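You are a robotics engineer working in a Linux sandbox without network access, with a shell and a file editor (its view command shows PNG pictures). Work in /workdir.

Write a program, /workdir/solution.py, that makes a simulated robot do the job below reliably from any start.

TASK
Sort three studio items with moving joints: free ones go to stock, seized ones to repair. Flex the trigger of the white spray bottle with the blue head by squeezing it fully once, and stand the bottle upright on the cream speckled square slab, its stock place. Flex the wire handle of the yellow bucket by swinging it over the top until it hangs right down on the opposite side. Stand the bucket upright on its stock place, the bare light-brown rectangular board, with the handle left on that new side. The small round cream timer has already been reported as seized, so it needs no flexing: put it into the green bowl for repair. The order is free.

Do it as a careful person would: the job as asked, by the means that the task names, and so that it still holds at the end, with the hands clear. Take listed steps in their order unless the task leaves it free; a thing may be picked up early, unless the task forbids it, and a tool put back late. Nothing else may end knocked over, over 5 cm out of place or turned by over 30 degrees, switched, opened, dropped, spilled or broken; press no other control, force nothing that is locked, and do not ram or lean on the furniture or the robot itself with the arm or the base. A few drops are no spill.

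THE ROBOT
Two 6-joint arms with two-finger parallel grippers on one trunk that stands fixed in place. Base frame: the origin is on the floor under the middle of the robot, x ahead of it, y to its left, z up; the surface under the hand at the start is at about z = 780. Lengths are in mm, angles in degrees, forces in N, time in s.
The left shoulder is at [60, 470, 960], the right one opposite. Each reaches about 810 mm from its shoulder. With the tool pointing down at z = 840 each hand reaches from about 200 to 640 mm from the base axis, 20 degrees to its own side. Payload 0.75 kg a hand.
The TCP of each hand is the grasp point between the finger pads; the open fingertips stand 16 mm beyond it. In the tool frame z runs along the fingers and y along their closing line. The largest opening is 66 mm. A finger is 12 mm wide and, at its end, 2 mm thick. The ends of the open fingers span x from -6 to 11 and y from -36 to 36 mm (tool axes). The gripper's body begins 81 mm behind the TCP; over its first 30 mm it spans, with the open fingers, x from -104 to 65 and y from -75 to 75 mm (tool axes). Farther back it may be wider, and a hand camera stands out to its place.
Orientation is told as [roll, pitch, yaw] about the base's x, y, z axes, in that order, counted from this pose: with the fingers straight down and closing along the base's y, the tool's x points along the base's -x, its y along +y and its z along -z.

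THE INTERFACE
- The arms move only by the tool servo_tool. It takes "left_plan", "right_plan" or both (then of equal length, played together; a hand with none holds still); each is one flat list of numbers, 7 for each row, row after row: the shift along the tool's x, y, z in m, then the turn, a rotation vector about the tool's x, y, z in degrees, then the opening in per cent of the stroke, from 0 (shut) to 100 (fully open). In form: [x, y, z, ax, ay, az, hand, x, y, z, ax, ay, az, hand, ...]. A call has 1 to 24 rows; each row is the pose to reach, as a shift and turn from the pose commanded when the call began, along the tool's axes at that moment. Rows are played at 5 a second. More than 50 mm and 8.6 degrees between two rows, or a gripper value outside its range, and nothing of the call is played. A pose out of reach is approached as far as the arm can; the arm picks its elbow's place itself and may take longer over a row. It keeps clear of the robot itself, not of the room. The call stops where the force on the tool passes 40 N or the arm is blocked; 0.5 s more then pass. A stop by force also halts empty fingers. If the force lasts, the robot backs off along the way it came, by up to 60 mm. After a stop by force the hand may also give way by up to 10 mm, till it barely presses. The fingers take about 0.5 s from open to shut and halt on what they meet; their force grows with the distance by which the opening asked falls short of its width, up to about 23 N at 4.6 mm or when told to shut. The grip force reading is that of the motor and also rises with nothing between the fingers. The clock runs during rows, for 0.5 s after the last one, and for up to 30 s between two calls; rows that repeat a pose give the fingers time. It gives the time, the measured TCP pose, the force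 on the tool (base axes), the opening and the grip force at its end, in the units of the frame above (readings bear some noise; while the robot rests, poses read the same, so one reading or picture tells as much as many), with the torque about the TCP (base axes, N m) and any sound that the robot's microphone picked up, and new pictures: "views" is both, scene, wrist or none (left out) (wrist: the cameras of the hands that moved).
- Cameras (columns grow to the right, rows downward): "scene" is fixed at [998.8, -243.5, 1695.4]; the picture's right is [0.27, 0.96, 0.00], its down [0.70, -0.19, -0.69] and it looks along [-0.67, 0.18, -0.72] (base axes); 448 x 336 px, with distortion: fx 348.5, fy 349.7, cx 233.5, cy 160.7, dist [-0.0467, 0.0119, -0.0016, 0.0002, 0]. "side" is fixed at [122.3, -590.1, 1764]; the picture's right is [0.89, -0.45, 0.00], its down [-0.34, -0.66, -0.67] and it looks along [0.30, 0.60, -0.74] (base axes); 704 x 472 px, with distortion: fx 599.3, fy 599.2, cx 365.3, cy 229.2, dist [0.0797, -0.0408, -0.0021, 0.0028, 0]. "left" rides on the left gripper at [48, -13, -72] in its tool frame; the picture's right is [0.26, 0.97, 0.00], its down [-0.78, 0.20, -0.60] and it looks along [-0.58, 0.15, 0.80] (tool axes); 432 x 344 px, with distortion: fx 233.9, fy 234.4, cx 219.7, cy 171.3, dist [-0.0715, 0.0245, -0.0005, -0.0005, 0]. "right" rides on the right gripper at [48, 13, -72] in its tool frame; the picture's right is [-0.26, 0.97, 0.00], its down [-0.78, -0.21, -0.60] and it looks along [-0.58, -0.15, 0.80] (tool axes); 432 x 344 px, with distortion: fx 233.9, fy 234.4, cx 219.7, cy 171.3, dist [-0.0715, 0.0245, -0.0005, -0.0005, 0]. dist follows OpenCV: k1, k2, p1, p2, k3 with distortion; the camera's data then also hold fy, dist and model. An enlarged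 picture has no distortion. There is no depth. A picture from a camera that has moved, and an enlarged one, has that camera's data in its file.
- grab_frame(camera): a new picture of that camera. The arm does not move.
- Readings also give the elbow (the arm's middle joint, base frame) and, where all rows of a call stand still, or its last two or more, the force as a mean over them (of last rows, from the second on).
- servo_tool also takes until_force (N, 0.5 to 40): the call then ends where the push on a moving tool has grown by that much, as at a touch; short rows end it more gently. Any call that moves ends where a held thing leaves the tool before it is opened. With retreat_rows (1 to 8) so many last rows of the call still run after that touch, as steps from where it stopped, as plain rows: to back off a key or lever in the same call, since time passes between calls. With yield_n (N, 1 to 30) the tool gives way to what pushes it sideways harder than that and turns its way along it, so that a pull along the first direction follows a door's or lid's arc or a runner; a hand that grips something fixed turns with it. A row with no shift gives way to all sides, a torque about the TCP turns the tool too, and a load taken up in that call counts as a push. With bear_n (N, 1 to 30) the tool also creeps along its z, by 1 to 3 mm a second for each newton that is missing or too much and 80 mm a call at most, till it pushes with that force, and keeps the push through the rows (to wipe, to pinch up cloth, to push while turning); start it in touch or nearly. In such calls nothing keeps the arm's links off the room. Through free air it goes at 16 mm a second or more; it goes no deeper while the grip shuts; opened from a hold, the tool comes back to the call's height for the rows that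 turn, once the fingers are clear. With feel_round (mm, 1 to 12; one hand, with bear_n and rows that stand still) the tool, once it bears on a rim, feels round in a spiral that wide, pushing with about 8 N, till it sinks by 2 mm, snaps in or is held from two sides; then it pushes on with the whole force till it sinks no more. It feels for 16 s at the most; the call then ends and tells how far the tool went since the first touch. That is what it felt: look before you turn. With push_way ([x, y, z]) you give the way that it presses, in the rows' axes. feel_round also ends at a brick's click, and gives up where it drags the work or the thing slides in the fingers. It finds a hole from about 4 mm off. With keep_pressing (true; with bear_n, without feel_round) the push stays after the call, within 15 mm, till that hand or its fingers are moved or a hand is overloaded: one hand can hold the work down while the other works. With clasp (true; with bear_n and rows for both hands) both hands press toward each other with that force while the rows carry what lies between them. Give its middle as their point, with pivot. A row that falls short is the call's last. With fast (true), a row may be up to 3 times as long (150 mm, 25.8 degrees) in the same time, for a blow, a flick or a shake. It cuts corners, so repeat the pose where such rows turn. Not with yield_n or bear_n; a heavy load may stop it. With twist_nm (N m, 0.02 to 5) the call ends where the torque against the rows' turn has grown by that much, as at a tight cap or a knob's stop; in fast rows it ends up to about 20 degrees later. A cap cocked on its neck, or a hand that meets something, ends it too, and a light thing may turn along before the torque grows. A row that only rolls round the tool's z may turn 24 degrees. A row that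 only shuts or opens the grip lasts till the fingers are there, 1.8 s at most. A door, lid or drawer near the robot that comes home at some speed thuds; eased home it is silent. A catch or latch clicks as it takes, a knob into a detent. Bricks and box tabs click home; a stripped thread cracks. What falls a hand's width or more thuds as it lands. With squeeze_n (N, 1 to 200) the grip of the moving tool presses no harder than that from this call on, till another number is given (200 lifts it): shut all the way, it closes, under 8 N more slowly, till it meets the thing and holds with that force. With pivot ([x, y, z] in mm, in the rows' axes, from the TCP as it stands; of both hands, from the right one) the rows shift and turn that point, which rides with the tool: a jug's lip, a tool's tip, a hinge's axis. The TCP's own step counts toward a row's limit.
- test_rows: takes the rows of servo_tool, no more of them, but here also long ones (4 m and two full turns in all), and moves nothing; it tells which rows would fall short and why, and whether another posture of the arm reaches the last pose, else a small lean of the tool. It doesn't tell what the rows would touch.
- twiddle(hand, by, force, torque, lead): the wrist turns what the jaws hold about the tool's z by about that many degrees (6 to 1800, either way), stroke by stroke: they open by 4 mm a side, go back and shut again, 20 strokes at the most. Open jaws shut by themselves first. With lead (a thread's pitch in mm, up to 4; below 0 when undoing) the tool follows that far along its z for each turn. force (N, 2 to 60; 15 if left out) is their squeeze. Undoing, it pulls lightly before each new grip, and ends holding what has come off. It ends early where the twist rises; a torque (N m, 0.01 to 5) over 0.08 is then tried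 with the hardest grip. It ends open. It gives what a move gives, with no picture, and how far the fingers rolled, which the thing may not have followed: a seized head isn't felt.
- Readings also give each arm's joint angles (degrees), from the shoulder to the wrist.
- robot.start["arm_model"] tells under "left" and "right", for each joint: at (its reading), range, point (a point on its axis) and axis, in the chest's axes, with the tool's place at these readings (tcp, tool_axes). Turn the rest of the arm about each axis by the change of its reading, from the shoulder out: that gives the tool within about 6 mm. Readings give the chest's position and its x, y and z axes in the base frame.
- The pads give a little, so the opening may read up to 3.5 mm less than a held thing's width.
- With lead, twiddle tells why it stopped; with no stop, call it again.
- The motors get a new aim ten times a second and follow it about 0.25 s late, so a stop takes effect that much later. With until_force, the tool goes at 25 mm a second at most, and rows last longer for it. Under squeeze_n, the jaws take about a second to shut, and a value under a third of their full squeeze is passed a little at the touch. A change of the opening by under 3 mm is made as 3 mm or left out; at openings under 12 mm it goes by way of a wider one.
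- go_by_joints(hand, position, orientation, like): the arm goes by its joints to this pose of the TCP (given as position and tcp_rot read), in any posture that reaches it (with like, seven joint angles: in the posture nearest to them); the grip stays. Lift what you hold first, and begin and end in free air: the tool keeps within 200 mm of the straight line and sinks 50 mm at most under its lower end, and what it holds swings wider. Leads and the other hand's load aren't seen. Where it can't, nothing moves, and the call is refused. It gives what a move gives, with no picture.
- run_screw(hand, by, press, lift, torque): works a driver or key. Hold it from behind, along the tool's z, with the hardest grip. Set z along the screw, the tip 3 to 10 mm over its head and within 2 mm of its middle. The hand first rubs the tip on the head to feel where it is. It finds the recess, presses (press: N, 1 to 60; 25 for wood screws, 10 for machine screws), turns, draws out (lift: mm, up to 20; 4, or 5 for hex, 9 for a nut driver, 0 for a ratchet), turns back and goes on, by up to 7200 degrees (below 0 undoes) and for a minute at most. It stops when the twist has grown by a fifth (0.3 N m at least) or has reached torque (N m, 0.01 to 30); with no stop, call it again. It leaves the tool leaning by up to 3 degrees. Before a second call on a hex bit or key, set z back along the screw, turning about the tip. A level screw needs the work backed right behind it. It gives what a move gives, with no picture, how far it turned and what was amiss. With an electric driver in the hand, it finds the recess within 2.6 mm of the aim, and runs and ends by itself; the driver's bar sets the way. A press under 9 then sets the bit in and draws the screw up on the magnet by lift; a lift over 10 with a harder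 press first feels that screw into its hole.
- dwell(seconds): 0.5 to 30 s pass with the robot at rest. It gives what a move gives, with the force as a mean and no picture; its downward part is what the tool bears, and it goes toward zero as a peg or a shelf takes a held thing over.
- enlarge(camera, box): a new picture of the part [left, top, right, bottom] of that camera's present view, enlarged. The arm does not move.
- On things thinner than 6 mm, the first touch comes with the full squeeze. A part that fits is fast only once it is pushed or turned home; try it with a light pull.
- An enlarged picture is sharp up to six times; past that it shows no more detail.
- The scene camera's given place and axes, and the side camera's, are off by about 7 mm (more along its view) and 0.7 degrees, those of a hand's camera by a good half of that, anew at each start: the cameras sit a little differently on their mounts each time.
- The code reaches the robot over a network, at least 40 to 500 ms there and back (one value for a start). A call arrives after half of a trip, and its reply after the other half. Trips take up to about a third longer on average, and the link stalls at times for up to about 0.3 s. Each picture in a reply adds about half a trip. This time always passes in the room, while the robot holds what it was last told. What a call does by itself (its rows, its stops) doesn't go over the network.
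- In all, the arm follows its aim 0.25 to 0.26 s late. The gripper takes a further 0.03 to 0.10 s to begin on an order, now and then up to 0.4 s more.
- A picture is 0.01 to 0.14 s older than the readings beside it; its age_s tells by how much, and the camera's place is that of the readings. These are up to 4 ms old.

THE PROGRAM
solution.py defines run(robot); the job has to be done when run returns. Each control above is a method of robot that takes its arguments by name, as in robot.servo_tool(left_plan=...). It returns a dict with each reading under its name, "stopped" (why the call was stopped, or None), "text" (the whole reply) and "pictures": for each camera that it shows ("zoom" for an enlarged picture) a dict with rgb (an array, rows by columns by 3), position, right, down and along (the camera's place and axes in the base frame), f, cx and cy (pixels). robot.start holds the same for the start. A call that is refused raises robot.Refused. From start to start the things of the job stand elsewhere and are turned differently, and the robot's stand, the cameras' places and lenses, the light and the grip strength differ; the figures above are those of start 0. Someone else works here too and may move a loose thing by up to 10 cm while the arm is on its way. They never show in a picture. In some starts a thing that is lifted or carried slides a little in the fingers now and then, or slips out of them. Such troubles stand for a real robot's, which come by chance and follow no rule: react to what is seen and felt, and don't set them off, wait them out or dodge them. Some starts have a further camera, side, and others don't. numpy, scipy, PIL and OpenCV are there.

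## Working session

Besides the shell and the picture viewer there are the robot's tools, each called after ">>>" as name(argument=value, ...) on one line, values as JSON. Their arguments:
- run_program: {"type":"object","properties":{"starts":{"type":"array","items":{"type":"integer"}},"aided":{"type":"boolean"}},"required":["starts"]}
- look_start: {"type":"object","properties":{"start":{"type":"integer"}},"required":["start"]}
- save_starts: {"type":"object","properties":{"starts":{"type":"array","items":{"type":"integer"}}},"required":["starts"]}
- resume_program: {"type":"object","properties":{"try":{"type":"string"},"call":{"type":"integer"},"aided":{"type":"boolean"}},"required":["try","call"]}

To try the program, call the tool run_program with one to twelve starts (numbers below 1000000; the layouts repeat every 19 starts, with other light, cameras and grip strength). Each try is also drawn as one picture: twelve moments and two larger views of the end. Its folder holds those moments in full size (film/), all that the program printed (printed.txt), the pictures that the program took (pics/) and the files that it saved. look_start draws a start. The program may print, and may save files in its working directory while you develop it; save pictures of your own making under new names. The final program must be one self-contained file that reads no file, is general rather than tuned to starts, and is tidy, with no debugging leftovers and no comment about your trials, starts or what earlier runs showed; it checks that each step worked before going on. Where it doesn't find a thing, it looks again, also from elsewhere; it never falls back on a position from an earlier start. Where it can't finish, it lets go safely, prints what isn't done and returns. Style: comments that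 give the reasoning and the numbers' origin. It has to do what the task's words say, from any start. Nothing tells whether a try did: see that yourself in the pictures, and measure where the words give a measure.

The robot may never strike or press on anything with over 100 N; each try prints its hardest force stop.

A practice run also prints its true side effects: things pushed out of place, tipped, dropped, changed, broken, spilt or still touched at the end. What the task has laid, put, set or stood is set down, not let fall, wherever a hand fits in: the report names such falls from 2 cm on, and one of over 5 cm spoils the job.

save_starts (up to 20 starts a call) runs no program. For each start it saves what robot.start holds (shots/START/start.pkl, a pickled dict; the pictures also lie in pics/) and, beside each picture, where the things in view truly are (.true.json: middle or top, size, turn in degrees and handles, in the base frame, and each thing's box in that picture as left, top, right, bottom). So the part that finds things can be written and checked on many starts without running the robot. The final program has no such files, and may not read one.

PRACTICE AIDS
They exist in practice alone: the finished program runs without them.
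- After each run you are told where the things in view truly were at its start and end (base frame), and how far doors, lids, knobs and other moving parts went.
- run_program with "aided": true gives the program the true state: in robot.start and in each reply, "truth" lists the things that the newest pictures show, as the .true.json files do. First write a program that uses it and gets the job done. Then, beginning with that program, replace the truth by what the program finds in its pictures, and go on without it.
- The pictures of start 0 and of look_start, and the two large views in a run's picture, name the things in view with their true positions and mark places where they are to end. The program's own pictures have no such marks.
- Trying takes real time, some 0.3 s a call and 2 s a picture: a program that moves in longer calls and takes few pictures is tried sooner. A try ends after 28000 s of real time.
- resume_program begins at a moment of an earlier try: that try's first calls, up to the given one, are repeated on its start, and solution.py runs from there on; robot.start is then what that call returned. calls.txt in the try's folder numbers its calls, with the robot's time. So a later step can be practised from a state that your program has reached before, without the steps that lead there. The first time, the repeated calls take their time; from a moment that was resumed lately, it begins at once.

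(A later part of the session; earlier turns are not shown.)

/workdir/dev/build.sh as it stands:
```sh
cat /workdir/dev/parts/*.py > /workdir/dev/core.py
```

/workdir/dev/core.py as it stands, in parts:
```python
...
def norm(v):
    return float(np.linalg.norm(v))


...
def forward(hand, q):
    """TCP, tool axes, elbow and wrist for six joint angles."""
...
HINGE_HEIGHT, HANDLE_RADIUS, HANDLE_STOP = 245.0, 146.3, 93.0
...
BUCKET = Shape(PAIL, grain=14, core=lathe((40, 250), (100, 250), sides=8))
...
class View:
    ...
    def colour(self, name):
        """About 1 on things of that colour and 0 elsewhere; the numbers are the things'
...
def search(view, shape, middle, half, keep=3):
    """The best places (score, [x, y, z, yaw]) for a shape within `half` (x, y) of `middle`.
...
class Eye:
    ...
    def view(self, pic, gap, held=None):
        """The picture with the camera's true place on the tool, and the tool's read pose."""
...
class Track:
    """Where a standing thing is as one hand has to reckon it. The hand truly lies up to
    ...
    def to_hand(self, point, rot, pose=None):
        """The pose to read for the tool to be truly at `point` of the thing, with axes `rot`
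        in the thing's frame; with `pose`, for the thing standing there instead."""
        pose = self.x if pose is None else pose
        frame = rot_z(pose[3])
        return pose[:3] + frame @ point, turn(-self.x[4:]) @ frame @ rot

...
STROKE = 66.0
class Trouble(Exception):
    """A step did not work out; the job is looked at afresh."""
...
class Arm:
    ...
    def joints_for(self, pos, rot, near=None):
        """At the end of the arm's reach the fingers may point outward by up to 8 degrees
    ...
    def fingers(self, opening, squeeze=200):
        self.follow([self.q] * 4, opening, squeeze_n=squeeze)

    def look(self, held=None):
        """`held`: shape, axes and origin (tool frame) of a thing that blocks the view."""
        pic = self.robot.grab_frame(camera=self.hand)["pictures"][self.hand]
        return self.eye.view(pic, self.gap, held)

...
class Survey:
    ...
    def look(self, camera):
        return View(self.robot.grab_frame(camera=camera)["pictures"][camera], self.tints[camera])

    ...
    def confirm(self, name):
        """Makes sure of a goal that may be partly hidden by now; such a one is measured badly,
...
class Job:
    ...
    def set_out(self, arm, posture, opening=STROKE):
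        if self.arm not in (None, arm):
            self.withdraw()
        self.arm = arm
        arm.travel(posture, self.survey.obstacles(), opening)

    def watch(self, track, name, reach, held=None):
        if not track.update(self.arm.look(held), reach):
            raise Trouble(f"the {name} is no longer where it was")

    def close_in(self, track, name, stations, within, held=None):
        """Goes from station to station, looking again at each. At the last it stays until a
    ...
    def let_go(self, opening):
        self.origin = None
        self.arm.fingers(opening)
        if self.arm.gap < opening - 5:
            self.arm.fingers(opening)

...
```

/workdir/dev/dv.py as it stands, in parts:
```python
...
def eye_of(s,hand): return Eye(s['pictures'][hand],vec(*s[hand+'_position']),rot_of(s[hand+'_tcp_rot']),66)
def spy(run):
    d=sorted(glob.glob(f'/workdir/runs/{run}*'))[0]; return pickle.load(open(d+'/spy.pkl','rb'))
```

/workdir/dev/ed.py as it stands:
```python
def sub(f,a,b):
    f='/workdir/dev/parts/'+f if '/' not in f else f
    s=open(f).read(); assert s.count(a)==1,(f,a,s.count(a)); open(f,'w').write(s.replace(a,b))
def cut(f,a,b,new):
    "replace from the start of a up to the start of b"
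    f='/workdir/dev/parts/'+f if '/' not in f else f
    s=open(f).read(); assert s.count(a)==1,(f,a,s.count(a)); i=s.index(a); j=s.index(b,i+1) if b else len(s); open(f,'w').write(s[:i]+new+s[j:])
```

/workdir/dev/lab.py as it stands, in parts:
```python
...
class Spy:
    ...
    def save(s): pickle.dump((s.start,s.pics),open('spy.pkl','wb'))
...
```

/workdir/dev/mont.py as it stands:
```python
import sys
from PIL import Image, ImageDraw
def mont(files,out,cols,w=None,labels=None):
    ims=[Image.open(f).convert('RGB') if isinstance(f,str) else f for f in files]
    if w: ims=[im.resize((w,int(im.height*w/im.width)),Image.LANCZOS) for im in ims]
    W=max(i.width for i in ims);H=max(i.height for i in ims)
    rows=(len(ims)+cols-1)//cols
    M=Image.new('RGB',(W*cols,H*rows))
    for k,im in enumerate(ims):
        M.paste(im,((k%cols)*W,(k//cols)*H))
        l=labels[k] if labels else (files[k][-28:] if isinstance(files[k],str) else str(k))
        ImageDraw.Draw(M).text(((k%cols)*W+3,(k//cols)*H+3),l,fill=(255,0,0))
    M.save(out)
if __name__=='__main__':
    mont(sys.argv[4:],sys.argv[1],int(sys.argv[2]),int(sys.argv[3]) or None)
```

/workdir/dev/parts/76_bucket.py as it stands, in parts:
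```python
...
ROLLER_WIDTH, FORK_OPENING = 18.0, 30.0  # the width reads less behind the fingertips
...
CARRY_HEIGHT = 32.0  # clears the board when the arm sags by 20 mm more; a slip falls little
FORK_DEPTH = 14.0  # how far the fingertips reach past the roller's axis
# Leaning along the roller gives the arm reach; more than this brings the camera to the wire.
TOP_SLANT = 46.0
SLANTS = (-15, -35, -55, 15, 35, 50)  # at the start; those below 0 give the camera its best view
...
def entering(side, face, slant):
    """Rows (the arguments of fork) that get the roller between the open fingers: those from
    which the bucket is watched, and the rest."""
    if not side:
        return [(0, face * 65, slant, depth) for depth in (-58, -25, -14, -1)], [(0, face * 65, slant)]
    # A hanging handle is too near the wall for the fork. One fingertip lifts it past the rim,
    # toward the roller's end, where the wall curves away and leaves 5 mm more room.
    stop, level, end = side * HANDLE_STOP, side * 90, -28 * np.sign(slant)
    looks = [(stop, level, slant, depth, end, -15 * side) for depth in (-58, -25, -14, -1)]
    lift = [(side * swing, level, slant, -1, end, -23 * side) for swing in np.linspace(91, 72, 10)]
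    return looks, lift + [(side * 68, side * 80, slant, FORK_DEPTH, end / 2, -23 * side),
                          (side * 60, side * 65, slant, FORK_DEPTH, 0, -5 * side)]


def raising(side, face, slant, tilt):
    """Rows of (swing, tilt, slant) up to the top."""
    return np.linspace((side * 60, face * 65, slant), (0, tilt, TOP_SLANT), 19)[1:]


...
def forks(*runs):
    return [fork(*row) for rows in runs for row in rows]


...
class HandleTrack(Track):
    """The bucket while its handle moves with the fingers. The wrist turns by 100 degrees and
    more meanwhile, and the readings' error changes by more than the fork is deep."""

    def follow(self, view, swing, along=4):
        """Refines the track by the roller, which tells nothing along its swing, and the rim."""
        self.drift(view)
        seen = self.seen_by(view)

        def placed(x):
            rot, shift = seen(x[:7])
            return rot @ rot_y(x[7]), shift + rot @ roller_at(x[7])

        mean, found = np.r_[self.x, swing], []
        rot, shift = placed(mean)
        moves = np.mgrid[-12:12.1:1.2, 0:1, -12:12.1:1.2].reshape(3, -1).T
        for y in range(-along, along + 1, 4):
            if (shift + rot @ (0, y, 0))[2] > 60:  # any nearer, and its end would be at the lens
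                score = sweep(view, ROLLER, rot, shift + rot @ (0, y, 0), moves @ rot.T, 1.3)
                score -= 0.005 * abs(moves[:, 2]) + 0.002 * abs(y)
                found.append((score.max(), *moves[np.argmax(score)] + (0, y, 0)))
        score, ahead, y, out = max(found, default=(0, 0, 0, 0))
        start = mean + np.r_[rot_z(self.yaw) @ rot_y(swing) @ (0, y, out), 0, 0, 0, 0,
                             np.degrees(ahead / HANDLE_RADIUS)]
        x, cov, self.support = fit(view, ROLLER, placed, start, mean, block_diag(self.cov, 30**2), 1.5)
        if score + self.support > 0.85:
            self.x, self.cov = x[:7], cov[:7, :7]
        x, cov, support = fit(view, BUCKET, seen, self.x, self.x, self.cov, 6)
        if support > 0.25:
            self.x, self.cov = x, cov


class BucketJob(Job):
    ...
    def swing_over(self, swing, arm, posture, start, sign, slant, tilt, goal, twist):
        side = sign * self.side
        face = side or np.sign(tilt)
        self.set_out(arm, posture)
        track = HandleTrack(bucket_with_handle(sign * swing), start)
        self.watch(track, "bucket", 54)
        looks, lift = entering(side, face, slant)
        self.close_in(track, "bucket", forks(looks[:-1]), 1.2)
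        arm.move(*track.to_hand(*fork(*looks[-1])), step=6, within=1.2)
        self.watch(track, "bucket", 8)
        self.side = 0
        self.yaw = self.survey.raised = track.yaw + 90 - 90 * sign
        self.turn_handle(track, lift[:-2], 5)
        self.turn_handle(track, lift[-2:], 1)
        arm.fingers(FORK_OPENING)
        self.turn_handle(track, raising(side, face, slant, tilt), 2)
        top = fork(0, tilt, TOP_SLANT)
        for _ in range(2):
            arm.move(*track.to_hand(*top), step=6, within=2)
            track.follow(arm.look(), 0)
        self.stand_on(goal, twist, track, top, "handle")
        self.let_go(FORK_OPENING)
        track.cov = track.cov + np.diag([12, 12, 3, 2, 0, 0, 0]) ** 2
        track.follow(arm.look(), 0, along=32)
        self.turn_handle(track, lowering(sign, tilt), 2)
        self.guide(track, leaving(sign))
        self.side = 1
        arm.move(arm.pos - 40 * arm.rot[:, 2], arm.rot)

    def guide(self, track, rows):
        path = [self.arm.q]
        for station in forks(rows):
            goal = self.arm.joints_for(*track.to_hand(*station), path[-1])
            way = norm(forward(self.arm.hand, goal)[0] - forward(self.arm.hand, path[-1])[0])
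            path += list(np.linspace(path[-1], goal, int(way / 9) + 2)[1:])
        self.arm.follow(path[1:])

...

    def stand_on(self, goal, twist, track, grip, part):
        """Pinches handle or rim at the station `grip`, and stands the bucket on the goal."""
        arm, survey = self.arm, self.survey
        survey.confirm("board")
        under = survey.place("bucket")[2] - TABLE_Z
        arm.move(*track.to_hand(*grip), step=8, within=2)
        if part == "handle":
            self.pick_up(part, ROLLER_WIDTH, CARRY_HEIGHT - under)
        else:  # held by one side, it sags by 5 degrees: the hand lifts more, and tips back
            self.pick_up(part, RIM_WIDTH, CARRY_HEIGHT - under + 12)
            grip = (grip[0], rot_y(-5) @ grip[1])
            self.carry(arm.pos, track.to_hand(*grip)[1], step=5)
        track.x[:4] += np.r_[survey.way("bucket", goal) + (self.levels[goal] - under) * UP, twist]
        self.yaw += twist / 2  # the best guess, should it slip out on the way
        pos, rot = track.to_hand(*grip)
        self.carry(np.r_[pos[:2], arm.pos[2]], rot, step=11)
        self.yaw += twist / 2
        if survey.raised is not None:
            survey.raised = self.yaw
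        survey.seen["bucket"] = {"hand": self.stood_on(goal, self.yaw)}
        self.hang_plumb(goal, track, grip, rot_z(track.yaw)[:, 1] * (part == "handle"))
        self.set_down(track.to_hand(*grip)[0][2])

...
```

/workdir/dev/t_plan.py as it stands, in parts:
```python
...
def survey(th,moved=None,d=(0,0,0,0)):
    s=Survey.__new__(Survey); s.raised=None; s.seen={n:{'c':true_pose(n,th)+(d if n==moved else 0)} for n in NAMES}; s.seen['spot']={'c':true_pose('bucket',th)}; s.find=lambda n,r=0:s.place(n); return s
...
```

View /workdir/dev/m.png

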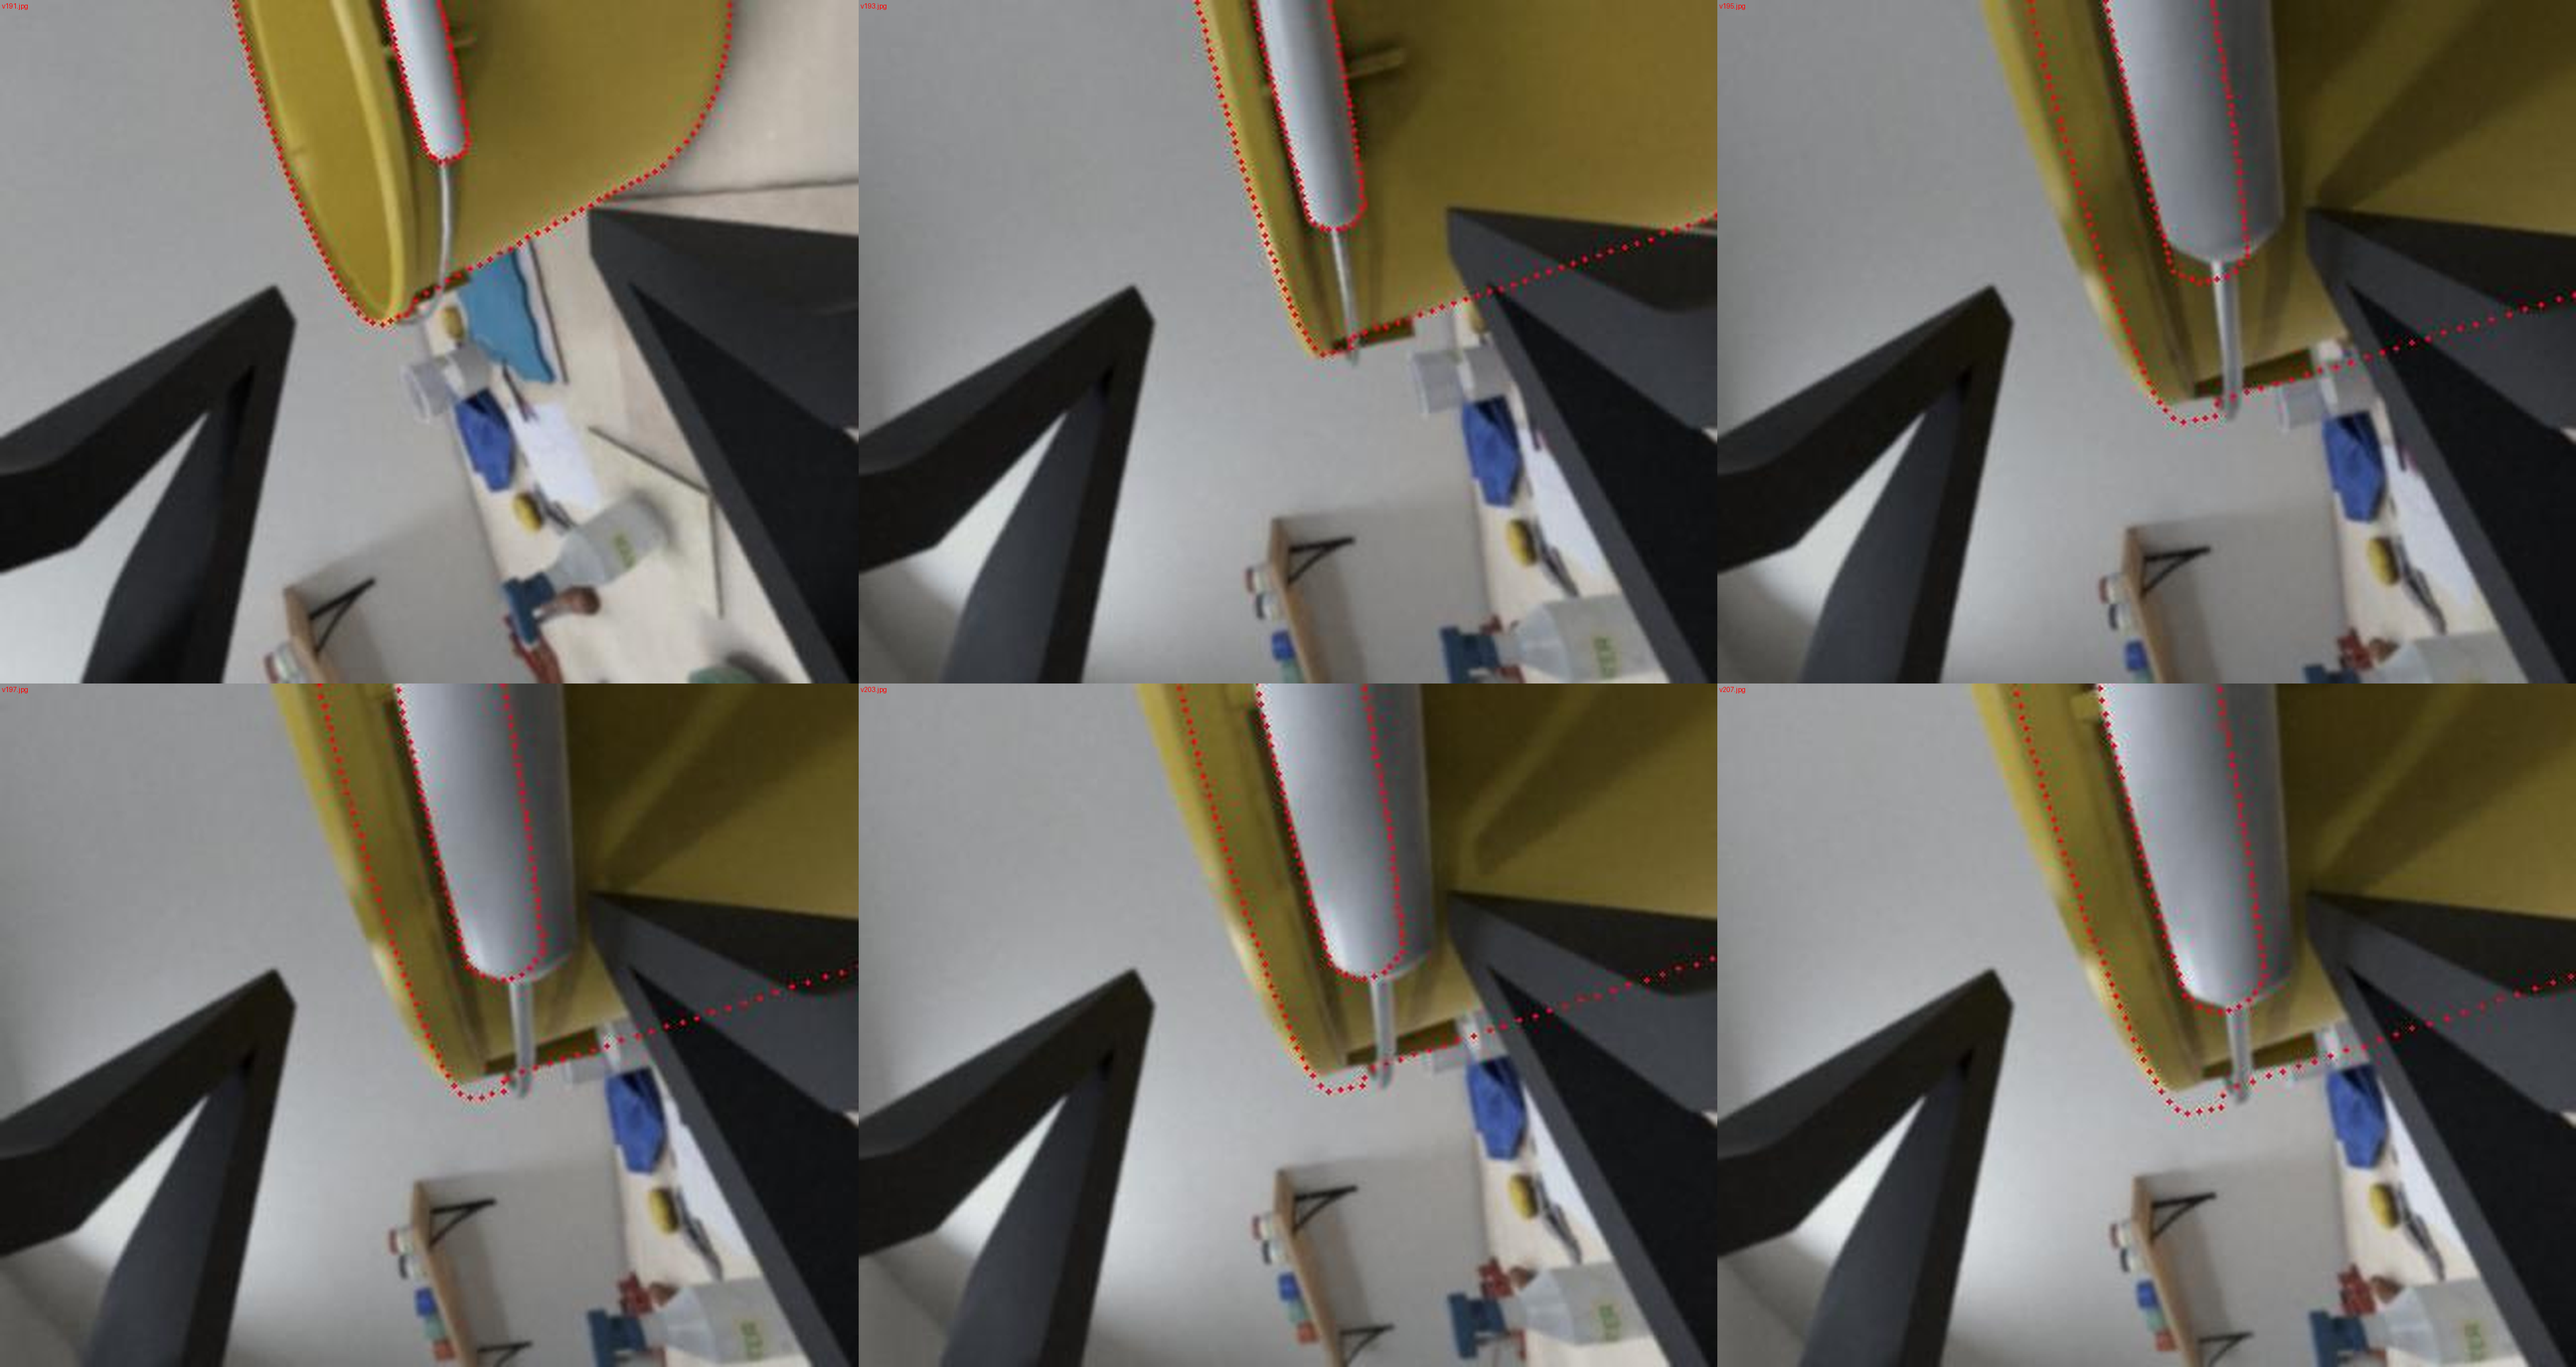

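```bash
cd /workdir; cat > dev/t_jump.py <<'E'
import re,glob,numpy as np,collections
np.set_printoptions(precision=2,suppress=True,linewidth=170)
R=collections.defaultdict(list)
for f in sorted(glob.glob('runs/0[34]*/log.txt'))+sorted(glob.glob('runs/052*/log.txt')):
    prev=None;k=0;moved=False
    for l in open(f):
        if 'travel' in l or 'fingers' in l or 'follow' in l: prev=None;k=0
        m=re.search(r'TRUE (timer|bottle|bucket) ',l)
        if m: moved=True
        m=re.search(r'^(\d+) .*track (\S+) (True|False) \[(.*)\] sup (\S+)',l)
        if m:
            x=np.array(m[4].split(),float); n=m[2]
            if prev is not None and prev[0]==n:
                k+=1; R[n,min(k,4)].append((np.linalg.norm(x[:3]-prev[1][:3]),float(m[5]),moved,f[5:17],m[1]))
            prev=(n,x); moved=False
for key in sorted(R):
    a=np.array([r[:2] for r in R[key] if not r[2]])
    print(key,len(a),'jump pct',np.percentile(a[:,0],[50,90,99,100]),'sup',np.percentile(a[:,1],[0,2,10,50]))
    print('    moved:',[(round(r[0]),r[1],r[3],r[4]) for r in R[key] if r[2]][:8])
E
python3 dev/t_jump.py
```

```text
('bottle', 1) 77 jump pct [ 1.85  6.09 16.97 18.4 ] sup [0.29 0.53 0.63 0.73]
    moved: [(1, 0.54, '035_start318', '119'), (10, 0.53, '043_start305', '106'), (5, 0.72, '043_start307', '112'), (2, 0.73, '043_start316', '111'), (8, 0.69, '043_start318', '143'), (5, 0.6, '043_start320', '118'), (6, 0.66, '047_start326', '120'), (19, 0.45, '047_start328', '110')]
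('bottle', 2) 72 jump pct [0.94 2.   5.57 5.72] sup [0.42 0.49 0.61 0.68]
    moved: [(15, 0.42, '047_start328', '114'), (22, 0.32, '047_start329', '185')]
('bottle', 3) 46 jump pct [0.51 1.45 4.91 6.98] sup [0.47 0.51 0.61 0.67]
    moved: [(13, 0.55, '047_start328', '118'), (22, 0.4, '047_start329', '187')]
('bottle', 4) 51 jump pct [0.37 1.32 3.43 3.73] sup [0.34 0.49 0.53 0.65]
    moved: [(1, 0.51, '042_start318', '26'), (6, 0.56, '042_start318', '29'), (6, 0.37, '047_start328', '121'), (6, 0.55, '047_start328', '127'), (22, 0.45, '047_start329', '190'), (23, 0.46, '047_start329', '193')]Traceback (most recent call last):
  File "/workdir/dev/t_jump.py", line 18, in <module>
    print(key,len(a),'jump pct',np.percentile(a[:,0],[50,90,99,100]),'sup',np.percentile(a[:,1],[0,2,10,50]))
                                              ~^^^^^
IndexError: too many indices for array: array is 1-dimensional, but 2 were indexed
```

```bash
cd /workdir; sed -i 's/    a=np.array(\[r\[:2\] for r in R\[key\] if not r\[2\]\])/    a=np.array([r[:2] for r in R[key] if not r[2]] or [(0,0)])/' dev/t_jump.py; python3 dev/t_jump.py | tail -n +9
```

```text
('bowl', 1) 1 jump pct [0. 0. 0. 0.] sup [0. 0. 0. 0.]
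    moved: [(0, 0.63, '035_start305', '53'), (1, 0.69, '035_start307', '75'), (1, 0.7, '035_start312', '57'), (0, 0.71, '035_start313', '87'), (1, 0.7, '035_start314', '62'), (1, 0.75, '035_start316', '59'), (1, 0.76, '035_start317', '60'), (1, 0.69, '035_start318', '55')]
('bowl', 2) 1 jump pct [0. 0. 0. 0.] sup [0. 0. 0. 0.]
    moved: [(1, 0.54, '035_start320', '135')]
('bucket', 1) 4 jump pct [ 3.97 12.02 14.92 15.24] sup [0.55 0.55 0.57 0.6 ]
    moved: []
('bucket', 2) 4 jump pct [ 3.81 11.02 12.85 13.05] sup [0.61 0.61 0.62 0.63]
    moved: []
('bucket', 3) 2 jump pct [3.59 3.95 4.03 4.04] sup [0.61 0.61 0.61 0.62]
    moved: []
('bucket', 4) 1 jump pct [1.88 1.88 1.88 1.88] sup [0.63 0.63 0.63 0.63]
    moved: []
('bucket+h', 1) 56 jump pct [ 4.38 11.57 17.34 18.31] sup [0.46 0.48 0.54 0.56]
    moved: []
('bucket+h', 2) 54 jump pct [ 1.96  3.86 19.52 23.28] sup [0.49 0.51 0.58 0.6 ]
    moved: [(14, 0.39, '047_start328', '195'), (0, 0.24, '052_start325', '16')]
('bucket+h', 3) 55 jump pct [ 0.93  3.46 17.35 26.6 ] sup [0.46 0.47 0.58 0.6 ]
    moved: []
('bucket+h', 4) 71 jump pct [ 0.76  1.92 24.89 25.25] sup [0.37 0.41 0.58 0.61]
    moved: [(3, 0.43, '047_start328', '207')]
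('timer', 1) 35 jump pct [ 5.23  8.59 19.81 23.22] sup [0.32 0.32 0.62 0.94]
    moved: []
('timer', 2) 31 jump pct [1.48 2.59 3.07 3.1 ] sup [0.25 0.53 0.86 0.98]
    moved: [(0, 0.03, '035_start313', '46'), (0, 0.02, '047_start329', '94')]
('timer', 3) 28 jump pct [0.59 0.84 1.83 2.17] sup [0.75 0.79 0.85 0.98]
    moved: [(0, 0.06, '035_start307', '43'), (0, 0.17, '043_start318', '42')]
('timer', 4) 37 jump pct [0.37 0.84 1.3  1.36] sup [0.57 0.58 0.69 0.92]
    moved: []
```

```bash
cd /workdir; cat >> dev/t_jump.py <<'E'
print()
for key in sorted(R):
    if key[0]!='bowl': print(key,[(round(r[0]),r[1],r[3],r[4]) for r in R[key] if not r[2] and (r[0]>(8 if key[1]>1 else 11) or r[1]<0.5)])
E
python3 dev/t_jump.py | tail -n 16
```

```text
('bottle', 1) [(18, 0.75, '035_start318', '79'), (4, 0.49, '042_start318', '8'), (17, 0.85, '043_start318', '98'), (16, 0.72, '048_start318', '22'), (0, 0.29, '048_start318', '54')]
('bottle', 2) [(3, 0.49, '035_start314', '176'), (1, 0.42, '035_start322', '123')]
('bottle', 3) [(7, 0.47, '035_start314', '178')]
('bottle', 4) [(1, 0.49, '042_start318', '23'), (0, 0.34, '048_start328', '35')]
('bucket', 1) [(15, 0.55, '043_start316', '302')]
('bucket', 2) [(13, 0.61, '043_start316', '305')]
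('bucket', 3) []
('bucket', 4) []
('bucket+h', 1) [(13, 0.6, '035_start307', '179'), (11, 0.6, '035_start313', '222'), (14, 0.6, '035_start318', '185'), (10, 0.46, '035_start318', '364'), (12, 0.48, '035_start318', '395'), (17, 0.56, '035_start318', '488'), (12, 0.57, '035_start318', '584'), (18, 0.58, '043_start318', '210')]
('bucket+h', 2) [(16, 0.59, '035_start318', '279'), (23, 0.51, '035_start318', '366'), (4, 0.49, '035_start318', '397'), (9, 0.59, '035_start320', '293')]
('bucket+h', 3) [(9, 0.61, '035_start316', '497'), (27, 0.46, '035_start318', '370'), (8, 0.59, '035_start320', '296'), (1, 0.47, '047_start328', '197')]
('bucket+h', 4) [(8, 0.6, '035_start316', '499'), (25, 0.38, '035_start318', '373'), (25, 0.45, '035_start318', '377'), (9, 0.37, '035_start318', '379'), (1, 0.48, '047_start328', '200'), (1, 0.49, '047_start328', '203')]
('timer', 1) [(23, 0.54, '047_start323', '41'), (0, 0.32, '047_start329', '64'), (0, 0.32, '047_start329', '78'), (13, 0.37, '047_start329', '92')]
('timer', 2) [(0, 0.25, '047_start329', '38')]
('timer', 3) []
('timer', 4) []
```

```bash
cd /workdir; cat > dev/t_fol.py <<'E'
import re,glob,numpy as np,collections
np.set_printoptions(precision=2,suppress=True,linewidth=170)
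for f in sorted(glob.glob('runs/0[34]*/log.txt')):
    row=[];tilt=0
    def flush():
        global row
        if row: print(f[5:17],' '.join(row))
        row=[]
    for l in open(f):
        m=re.search(r'TRUE bucket \[(.*)\]',l)
        if m: tilt=float(m[1].split()[-1])
        m=re.search(r'follow (\S+): roller (\S+)\+(\S+) d \[(.*?)\] sw (\S+) rim (\S+)',l)
        if m: row.append('%d/%d%s'%(round(10*(float(m[2])+float(m[3]))),round(10*float(m[6])),'!' if tilt>3 else ''))
        if 'picked' in l and row: row.append('|')
        if 'travel' in l: flush()
    flush()
E
python3 dev/t_fol.py | tail -n 32
```

```text
035_start307 17/2 15/2 15/1 5/6 15/0 14/0 14/0 15/0 14/2 16/4 15/6 15/6 14/6 15/7 15/7 |
035_start307 18/4 17/4 17/4 18/4 17/4 17/4 16/6 16/7 16/7 15/7 15/6 15/6 | 15/7 15/7 14/7 16/8 16/7 16/7 16/7 16/6 16/4 14/5
035_start312 18/2 15/1 16/5 6/6 16/3 17/2 18/2 18/2 17/2 16/5 16/5 15/6 13/5 15/5 14/5 | 15/6 15/6 14/7 16/7 16/8 15/7 16/7 16/6 16/4 16/3
035_start313 16/2 15/2 16/1 8/6 16/0 17/0 17/1 17/0 16/1 16/2 16/4 15/5 14/5 15/5 15/6 | 15/6 15/7 16/8 16/7 15/7 15/7 16/6 6/6 15/5 15/5
035_start314 17/1 15/2 14/1 5/6 15/0 14/0 15/0 15/1 15/2 16/5 14/6 14/6 13/6 14/7 15/7 | 15/7 15/7 17/8 16/8 16/7 17/7 16/7 17/6 16/5 16/4
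035_start316 16/1 13/2 13/1 7/5 14/0 15/0 15/1 16/0 15/3 15/5 14/6 14/6 13/6 14/6 14/6 | 14/7 15/7 15/8 15/7 15/7 14/7 15/7 15/6 16/6 15/6
035_start317 17/5 14/1 14/6 4/6 15/3 14/3 16/2 16/1 15/0 15/0 14/4 16/5 15/6 15/6 15/6 | 15/6 14/6 16/7 16/7 16/7 17/6 16/6 17/4 17/4 17/4
035_start318 17/2 14/1 14/0 5/6 15/0 15/0 15/0 14/0 13/3 13/4 16/5 14/7 15/6 16/6 15/7 |
035_start318 15/4 15/4 14/4 13/4 12/3 10/3 10/2 9/2 10/4 12/4 12/5 10/5 |
035_start318 15/2 10/3 10/4 8/4 8/4 7/4 6/6 6/7 7/6 7/6 7/6 7/6 |
035_start318 16/4 14/4 14/4 15/4 14/4 14/4 15/7 14/7 14/6 15/7 15/7 15/7 |
035_start318 18/4 15/4 16/4 16/4 16/4 16/5 15/6 14/7 12/7 14/7 14/6 14/7 |
035_start319 17/2 15/2 15/1 5/6 16/0 14/0 16/0 17/0 17/1 16/4 16/6 15/6 14/6 14/6 15/6 | 17/7 15/7 16/8 16/7 16/7 16/8 16/7 17/6 17/5 16/5
035_start320 17/2 15/2 16/2 6/6 14/2 14/1 14/2 17/1 16/2 15/5 16/6 15/6 14/6 14/6 15/6 | 16/6 15/6 16/7 16/7 15/7 16/8 16/7 16/6 16/5 16/4
035_start321 16/2 15/2 16/4 7/6 16/0 16/2 17/1 17/1 16/2 16/5 16/5 15/6 14/6 14/6 15/6 | 15/6 15/6 15/7 16/7 16/7 16/7 16/7 16/5 16/4 16/3
035_start322 18/2 15/1 16/4 6/6 16/2 16/2 17/1 17/1 17/1 16/3 16/6 15/6 14/6 14/6 14/6 | 16/7 15/6 16/8 17/8 16/8 17/7 16/6 16/6 16/5 17/5
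043_start305 17/5 15/1 16/4 4/5 15/3 16/2 16/0 17/1 17/2 14/5 16/5 14/6 14/5 14/6 15/6 | 13/6 16/6 16/7 16/7 16/8 15/8 15/7 16/6 16/5 16/4
043_start307 17/2 15/2 15/1 5/6 14/0 14/0 14/0 13/1 12/2 12/4 10/4 10/6 10/6 14/6 13/6 | 14/6 14/6 14/7 16/7 16/7 16/7 17/7 17/6 17/4 17/4
043_start314 17/2 14/2 14/1 6/6 15/0 14/0 15/0 15/1 14/2 14/5 12/5 13/7 13/7 15/7 15/7 | 14/7 14/7 15/7 16/8 16/7 16/7 16/7 17/6 17/4 16/4
043_start316 16/2 14/2 16/1 6/6 16/1 16/2 16/2 16/2 15/3 14/5 13/6 13/6 13/6 14/6 13/6 | 13/6 15/7 15/8 15/8 15/8 15/7 15/7 16/6 15/6 15/6
043_start318 17/2 15/2 15/1 6/6 15/0 15/0 15/0 14/0 14/2 14/5 12/5 15/7 14/6 15/6 15/6
043_start320 17/2 15/2 14/4 7/6 15/1 14/0 15/2 16/1 17/2 17/5 16/6 15/6 14/6 14/6 14/6 | 14/6 15/7 15/7 16/8 16/7 16/7 16/8 16/6 16/5 16/4
047_start323 17/2 14/2 15/1 6/6 15/0 13/0 13/0 13/0 14/1 15/4 16/6 15/6 14/6 15/7 15/7 | 15/7 16/7 16/7 17/7 16/7 16/7 16/7 17/6 16/5 17/5
047_start324 16/5 13/5 1/6 2/6 5/6 5/5 6/5 7/4 7/4 6/5 5/7 6/7 5/7 6/6 5/7
047_start324 16/5 13/5 2/6 3/6 5/6 5/5 6/5 7/4 7/4 6/6 6/7 5/7 6/7 5/6 6/7
047_start324 17/6 14/1 15/0 7/6 14/0 14/0 15/0 15/0 15/0 15/2 15/5 14/6 13/6 14/7 15/6 | 16/6 13/6 16/8 16/7 14/7 15/7 16/6 16/4 16/4 16/4
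047_start325 17/2 15/2 16/1 7/6 15/0 15/0 14/0 15/1 14/1 16/5 14/6 14/7 13/7 15/7 15/7 | 15/7 16/7 16/8 17/8 16/7 16/7 16/6 16/6 16/5 16/4
047_start326 18/2 15/2 16/4 5/6 15/0 13/0 14/0 13/1 12/2 16/5 15/6 15/6 13/6 13/6 14/6 | 15/7 15/6 16/7 16/7 16/8 15/8 15/7 16/6 16/5 16/4
047_start327 16/2 14/2 14/1 6/6 15/0 14/0 14/0 14/0 14/0 14/4 14/6 14/7 13/7 14/7 14/7 | 15/6 15/7 16/8 16/8 16/7 16/7 16/6 16/5 17/4 17/4
047_start328 14/4 11/0! 9/1! 6/4! 8/3! 10/3! 9/3! 9/2! 8/2! 9/1! 10/0! 5/0! 7/0! 5/0! 7/1!
047_start329 17/2 14/2 15/4 8/6 15/0 14/0 14/0 13/0 14/0 13/2 14/5 15/6 13/6 14/6 14/6 | 15/7 15/7 15/6 16/7 16/7 16/6 17/5 17/4 16/3 16/3
047_start330 17/2 14/2 15/1 6/6 16/0 17/1 16/0 16/0 16/1 15/4 16/6 15/6 14/6 14/6 13/6 | 16/6 15/6 16/8 16/7 16/7 16/8 16/7 17/6 17/5 16/5
```

```bash
cd /workdir/dev; cat > /tmp/e1.py <<'E'
from ed import *
f='76_bucket.py'
sub(f,"""    stop, level, end = side * HANDLE_STOP, side * 90, -28 * np.sign(slant)
    looks = [(stop, level, slant, depth, end, -15 * side) for depth in (-58, -25, -14, -1)]
    lift = [(side * swing, level, slant, -1, end, -23 * side) for swing in np.linspace(91, 72, 10)]
""","""    stop, level, end = side * HANDLE_STOP, side * 90, -28 * np.sign(slant)
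    looks = [(stop, level, slant, depth, end, -15 * side) for depth in (-58, -25, -14, TIP_DEPTH)]
    lift = [(side * swing, level, slant, TIP_DEPTH, end, -23 * side) for swing in np.linspace(91, 72, 10)]
""")
sub(f,"""FORK_DEPTH = 14.0  # how far the fingertips reach past the roller's axis
""","""FORK_DEPTH = 14.0  # how far the fingertips reach past the roller's axis
TIP_DEPTH = 3.5  # the same under the hanging handle: at 0 the roller rolls off, at 7 they meet the wall
""")
sub(f,"""    more meanwhile, and the readings' error changes by more than the fork is deep.\"\"\"

""","""    more meanwhile, and the readings' error changes by more than the fork is deep.\"\"\"

    misses = 0  # looks in a row that have not shown the roller

""")
sub(f,"""        if score + self.support > 0.85:
            self.x, self.cov = x[:7], cov[:7, :7]
""","""        self.misses += 1
        if score + self.support > 0.95:  # the roller mostly scores over 1.3
            self.x, self.cov, self.misses = x[:7], cov[:7, :7], 0
""")
sub(f,"""        self.close_in(track, "bucket", forks(looks[:-1]), 1.2)
""","""        self.come_near(track, forks(looks[:-1]), 1.2)
""")
sub(f,"""        self.turn_handle(track, lift[:-2], 5)
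        self.turn_handle(track, lift[-2:], 1)
        arm.fingers(FORK_OPENING)
        self.turn_handle(track, raising(side, face, slant, tilt), 2)
""","""        trail = []
        self.turn_handle(track, lift[:-2], 5, trail)
        self.turn_handle(track, lift[-2:], 1, trail)
        arm.fingers(FORK_OPENING)
        self.turn_handle(track, raising(side, face, slant, tilt), 2, trail)
""")
cut(f,"    def guide(self, track, rows):","    def stand_on(",'''    def come_near(self, track, stations, within):
        """From close by, a bucket that has been pushed toward the hand can pass for one that
        has not, so the fixed cameras are asked, too."""
        self.close_in(track, "bucket", stations, within)
        if not self.survey.confirm("bucket"):
            raise Trouble("the bucket is no longer where it was")

    def guide(self, track, rows):
        """Takes the fork through the rows. Returns the postures on the way."""
        path = [self.arm.q]
        for station in forks(rows):
            goal = self.arm.joints_for(*track.to_hand(*station), path[-1])
            way = norm(forward(self.arm.hand, goal)[0] - forward(self.arm.hand, path[-1])[0])
            path += list(np.linspace(path[-1], goal, int(way / 9) + 2)[1:])
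        self.arm.follow(path[1:])
        return path

    def turn_handle(self, track, rows, every, trail=None):
        """Looks after `every` so many rows. Given the `trail` of postures so far, the hand goes
        back along it if the roller stays away, for a finger may be lifting the rim instead."""
        for first in range(0, len(rows), every):
            part = rows[first:first + every]
            path = self.guide(track, part)
            track.follow(self.arm.look(), part[-1][0])
            if trail is not None:
                trail += path
                if track.misses > 1:  # a finger may hide it for one look
                    self.arm.follow(trail[::-1], STROKE)
                    raise Trouble("the handle does not come up with the fingers")

    def carry_by_rim(self, arm, posture, start, stations, goal, twist):
        self.set_out(arm, posture)
        track = Track(BUCKET, start)
        self.watch(track, "bucket", 54)
        self.come_near(track, stations[1:-1], 3.0)
        self.stand_on(goal, twist, track, stations[-1], "rim")
        self.let_go(STROKE)

''')
E
PYTHONPATH=. python3 /tmp/e1.py; sh build.sh; cd ../runs/047_start329; grep -n "timer\|bowl" log.txt | cut -c1-170 | head -50; python3 ../../dev/mont.py /workdir/dev/m.png 3 480 v036.jpg v038.jpg v050.jpg v064.jpg v078.jpg v092.jpg
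```

```text
1:2 0s   sight scene timer 0.89 [325.3 209.4 780.    6. ] err [  5.3 -10.6]
2:4 0s   sight side timer 0.90 [320.9 221.3 780.2   8.1] err [0.9 1.3]
3:6 0s   sight scene bowl 0.82 [298.8 355.1 780.2   0.2] err [  4.8 -11.9]
4:8 0s   sight side bowl 0.88 [296.1 368.7 780.1  -0.7] err [2.1 1.7]
13:28 0s confirm bowl True
14:30 0s   sight scene timer 0.89 [325.4 209.7 779.9   0. ] err [  5.4 -10.3]
15:32 0s   sight side timer 0.90 [321.  221.4 780.2   7.4] err [1.  1.4]
17:34 22s   track timer True [322.4 223.5 767.9 -43.9  -0.7  -0.3  -0.2] sup 0.77
18:36 24s   track timer True [321.4 221.6 770.5 -44.   -1.6  -0.5  -0.2] sup 0.77
19:38 26s   track timer False [321.4 221.6 770.5 -44.   -1.6  -0.5  -0.2] sup 0.25
20:38 26s PRINT timer into the bowl: the timer is no longer where it was; looking again
23:44 35s confirm bowl True
24:46 35s   sight scene timer 0.89 [325.4 209.8 779.8   6.6] err [  5.4 -10.2]
25:48 35s   sight side timer 0.90 [320.9 221.4 780.2  14.4] err [0.9 1.4]
27:50 40s   track timer False [323.2 215.6 780.  -44.    0.    0.    0. ] sup 0.15
28:50 40s PRINT timer into the bowl: the timer is no longer where it was; looking again
31:56 48s confirm bowl True
32:58 48s   sight scene timer 0.89 [325.3 209.7 779.9   0.8] err [  5.3 -10.3]
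33:60 48s   sight side timer 0.91 [320.8 221.4 780.2   6.9] err [0.8 1.4]
35:62 54s   track timer True [322.2 222.6 768.4 -44.   -1.   -0.3  -0.1] sup 0.79
36:64 56s   track timer False [322.2 222.6 768.4 -44.   -1.   -0.3  -0.1] sup 0.32
37:64 56s PRINT timer into the bowl: the timer is no longer where it was; looking again
40:70 64s confirm bowl True
41:72 64s   sight scene timer 0.88 [325.2 209.4 780.   -0.3] err [  5.2 -10.6]
42:74 64s   sight side timer 0.90 [321.  221.3 780.2   7.9] err [1.  1.3]
44:76 69s   track timer True [321.  220.1 767.2 -44.1  -1.5   0.1  -0. ] sup 0.81
45:78 72s   track timer False [321.  220.1 767.2 -44.1  -1.5   0.1  -0. ] sup 0.32
46:78 72s PRINT timer into the bowl: the timer is no longer where it was; looking again
49:84 80s confirm bowl True
50:86 80s   sight scene timer 0.89 [325.3 209.5 779.9   6.9] err [  5.3 -10.5]
51:88 80s   sight side timer 0.91 [321.  221.4 780.2   7.4] err [1.  1.4]
53:90 85s   track timer True [321.4 219.6 768.4 -44.   -1.8  -0.   -0.1] sup 0.78
54:92 88s   track timer True [328.5 219.3 757.3 -44.3  -0.9   0.4   0. ] sup 0.37
55:94 90s   TRUE timer [270. 252. 797.  50.   0.]
56:94 90s   track timer False [328.5 219.3 757.3 -44.3  -0.9   0.4   0. ] sup 0.02
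57:94 90s PRINT timer into the bowl: the timer is no longer where it was; looking again
60:100 98s confirm bowl True
61:102 98s   sight scene timer 0.89 [274.9 241.6 779.9   4.4] err [  4.9 -10.4]
62:104 98s   sight side timer 0.90 [270.8 253.2 780.2   1.9] err [0.8 1.2]
64:106 104s   track timer True [271.6 258.1 769.  -46.1  -0.2  -0.2  -0.2] sup 0.69
65:109 107s   track timer True [271.6 253.9 770.9 -46.2  -1.4  -0.6  -0.2] sup 0.84
66:111 109s   track timer True [270.8 254.9 770.8 -46.6  -1.3  -0.3  -0. ] sup 0.86
67:116 114s   track timer True [271.  254.8 771.2 -46.8  -1.3  -0.4   0. ] sup 0.85
68:116 114s close_in timer err [-0.5 -0.4 -0. ]
69:122 121s   track timer True [270.8 254.7 771.  -47.1  -1.4  -0.5   0.1] sup 0.80
71:127 130s picked ('timer', 62.0, 86.5) p [270.3 254.  895.3] q [ 46.  -1. 124.  -1.  57.  -0.] gap 60.6 grip 33.0 F [ -0.7   0.4 -11.5]
72:128 130s   TRUE timer [270. 252. 884.  50.   0.]
73:131 134s   TRUE timer [306. 363. 881.  73.   0.]
74:131 134s   track bowl True [293.1 369.7 771.9 -24.5  -1.4  -0.6   0.1] sup 0.59
75:133 136s   TRUE timer [293. 369. 871.  73.   1.]
```

View /workdir/dev/m.png

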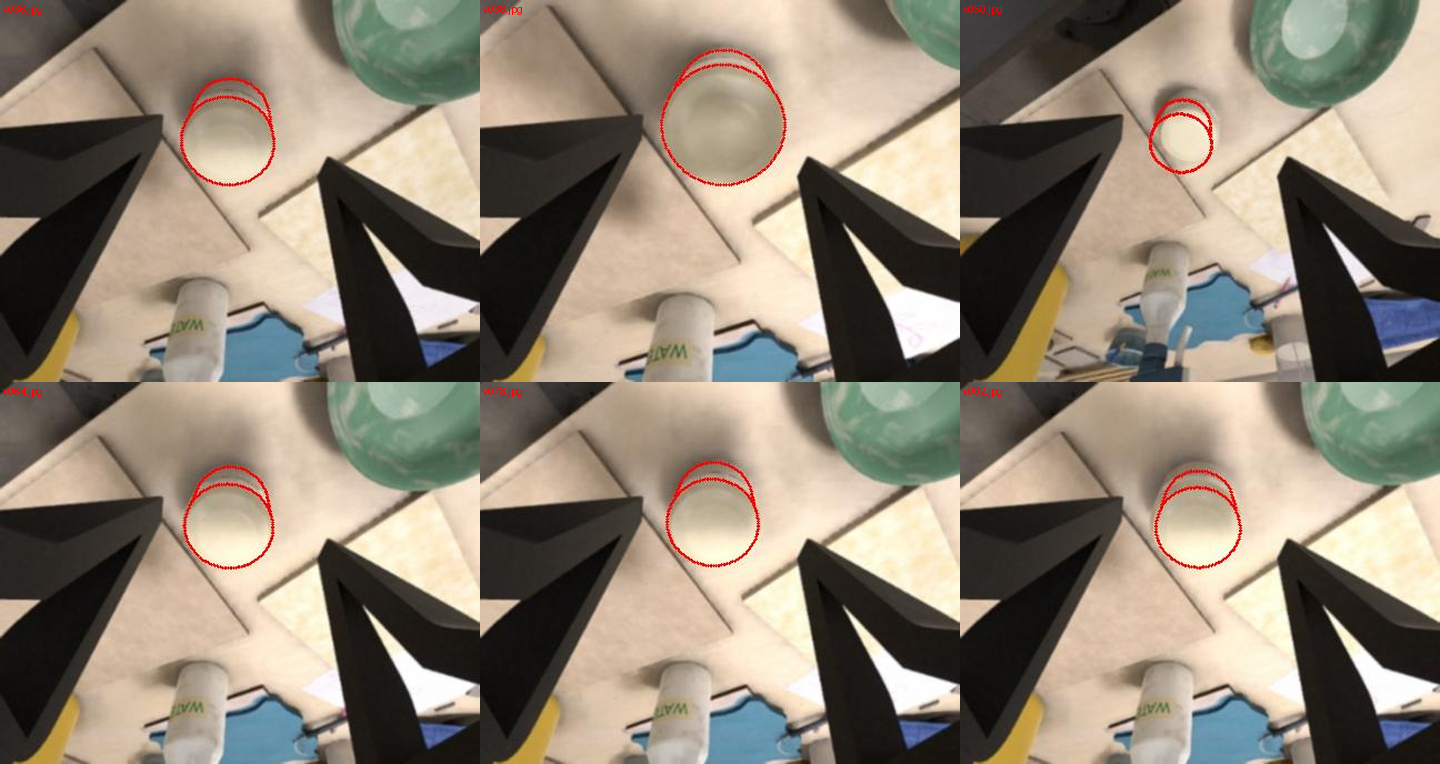

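```bash
cd /workdir/dev; cat > t_cream.py <<'E'
from dv import *
first,pics=spy('047_start329'); eye=eye_of(first,'left'); print('tint',eye.tint*100, first['pictures']['left']['rgb'].reshape(-1,3).max(0))
ims=[]
for n,name,kw,p,th in pics:
    if n in(34,36,38,50,64,92):
        v=eye.view(p['left'],66); c=v.colour('cream')
        ims.append(np.hstack([v.rgb.clip(0,255).astype(np.uint8)[20:220,90:340],np.dstack([np.uint8(np.clip(c*80+90,0,255))]*3)[20:220,90:340]]))
        print(n,[v.rgb[y,x].round() for x,y in((205,140),(205,110),(260,120),(200,185),(160,60))])
Image.fromarray(np.vstack([np.hstack(ims[:3]),np.hstack(ims[3:])])).save('m.png')
E
python3 t_cream.py
```

```text
tint [552.9   0.    7.8] [255 255 255]
34 [array([255., 247., 216.], dtype=float32), array([255., 248., 217.], dtype=float32), array([245., 224., 201.], dtype=float32), array([224., 197., 174.], dtype=float32), array([231., 206., 181.], dtype=float32)]
36 [array([231., 216., 186.], dtype=float32), array([165., 153., 131.], dtype=float32), array([214., 193., 171.], dtype=float32), array([204., 183., 161.], dtype=float32), array([139., 122., 104.], dtype=float32)]
38 [array([172., 159., 134.], dtype=float32), array([182., 168., 143.], dtype=float32), array([158., 144., 120.], dtype=float32), array([195., 175., 154.], dtype=float32), array([127., 111.,  95.], dtype=float32)]
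50 [array([241., 227., 198.], dtype=float32), array([243., 231., 204.], dtype=float32), array([228., 209., 189.], dtype=float32), array([209., 185., 163.], dtype=float32), array([211., 188., 165.], dtype=float32)]
64 [array([251., 236., 205.], dtype=float32), array([181., 169., 146.], dtype=float32), array([234., 212., 188.], dtype=float32), array([221., 199., 175.], dtype=float32), array([155., 136., 117.], dtype=float32)]
92 [array([250., 234., 203.], dtype=float32), array([181., 167., 143.], dtype=float32), array([237., 215., 192.], dtype=float32), array([169., 147., 125.], dtype=float32), array([164., 144., 123.], dtype=float32)]
```

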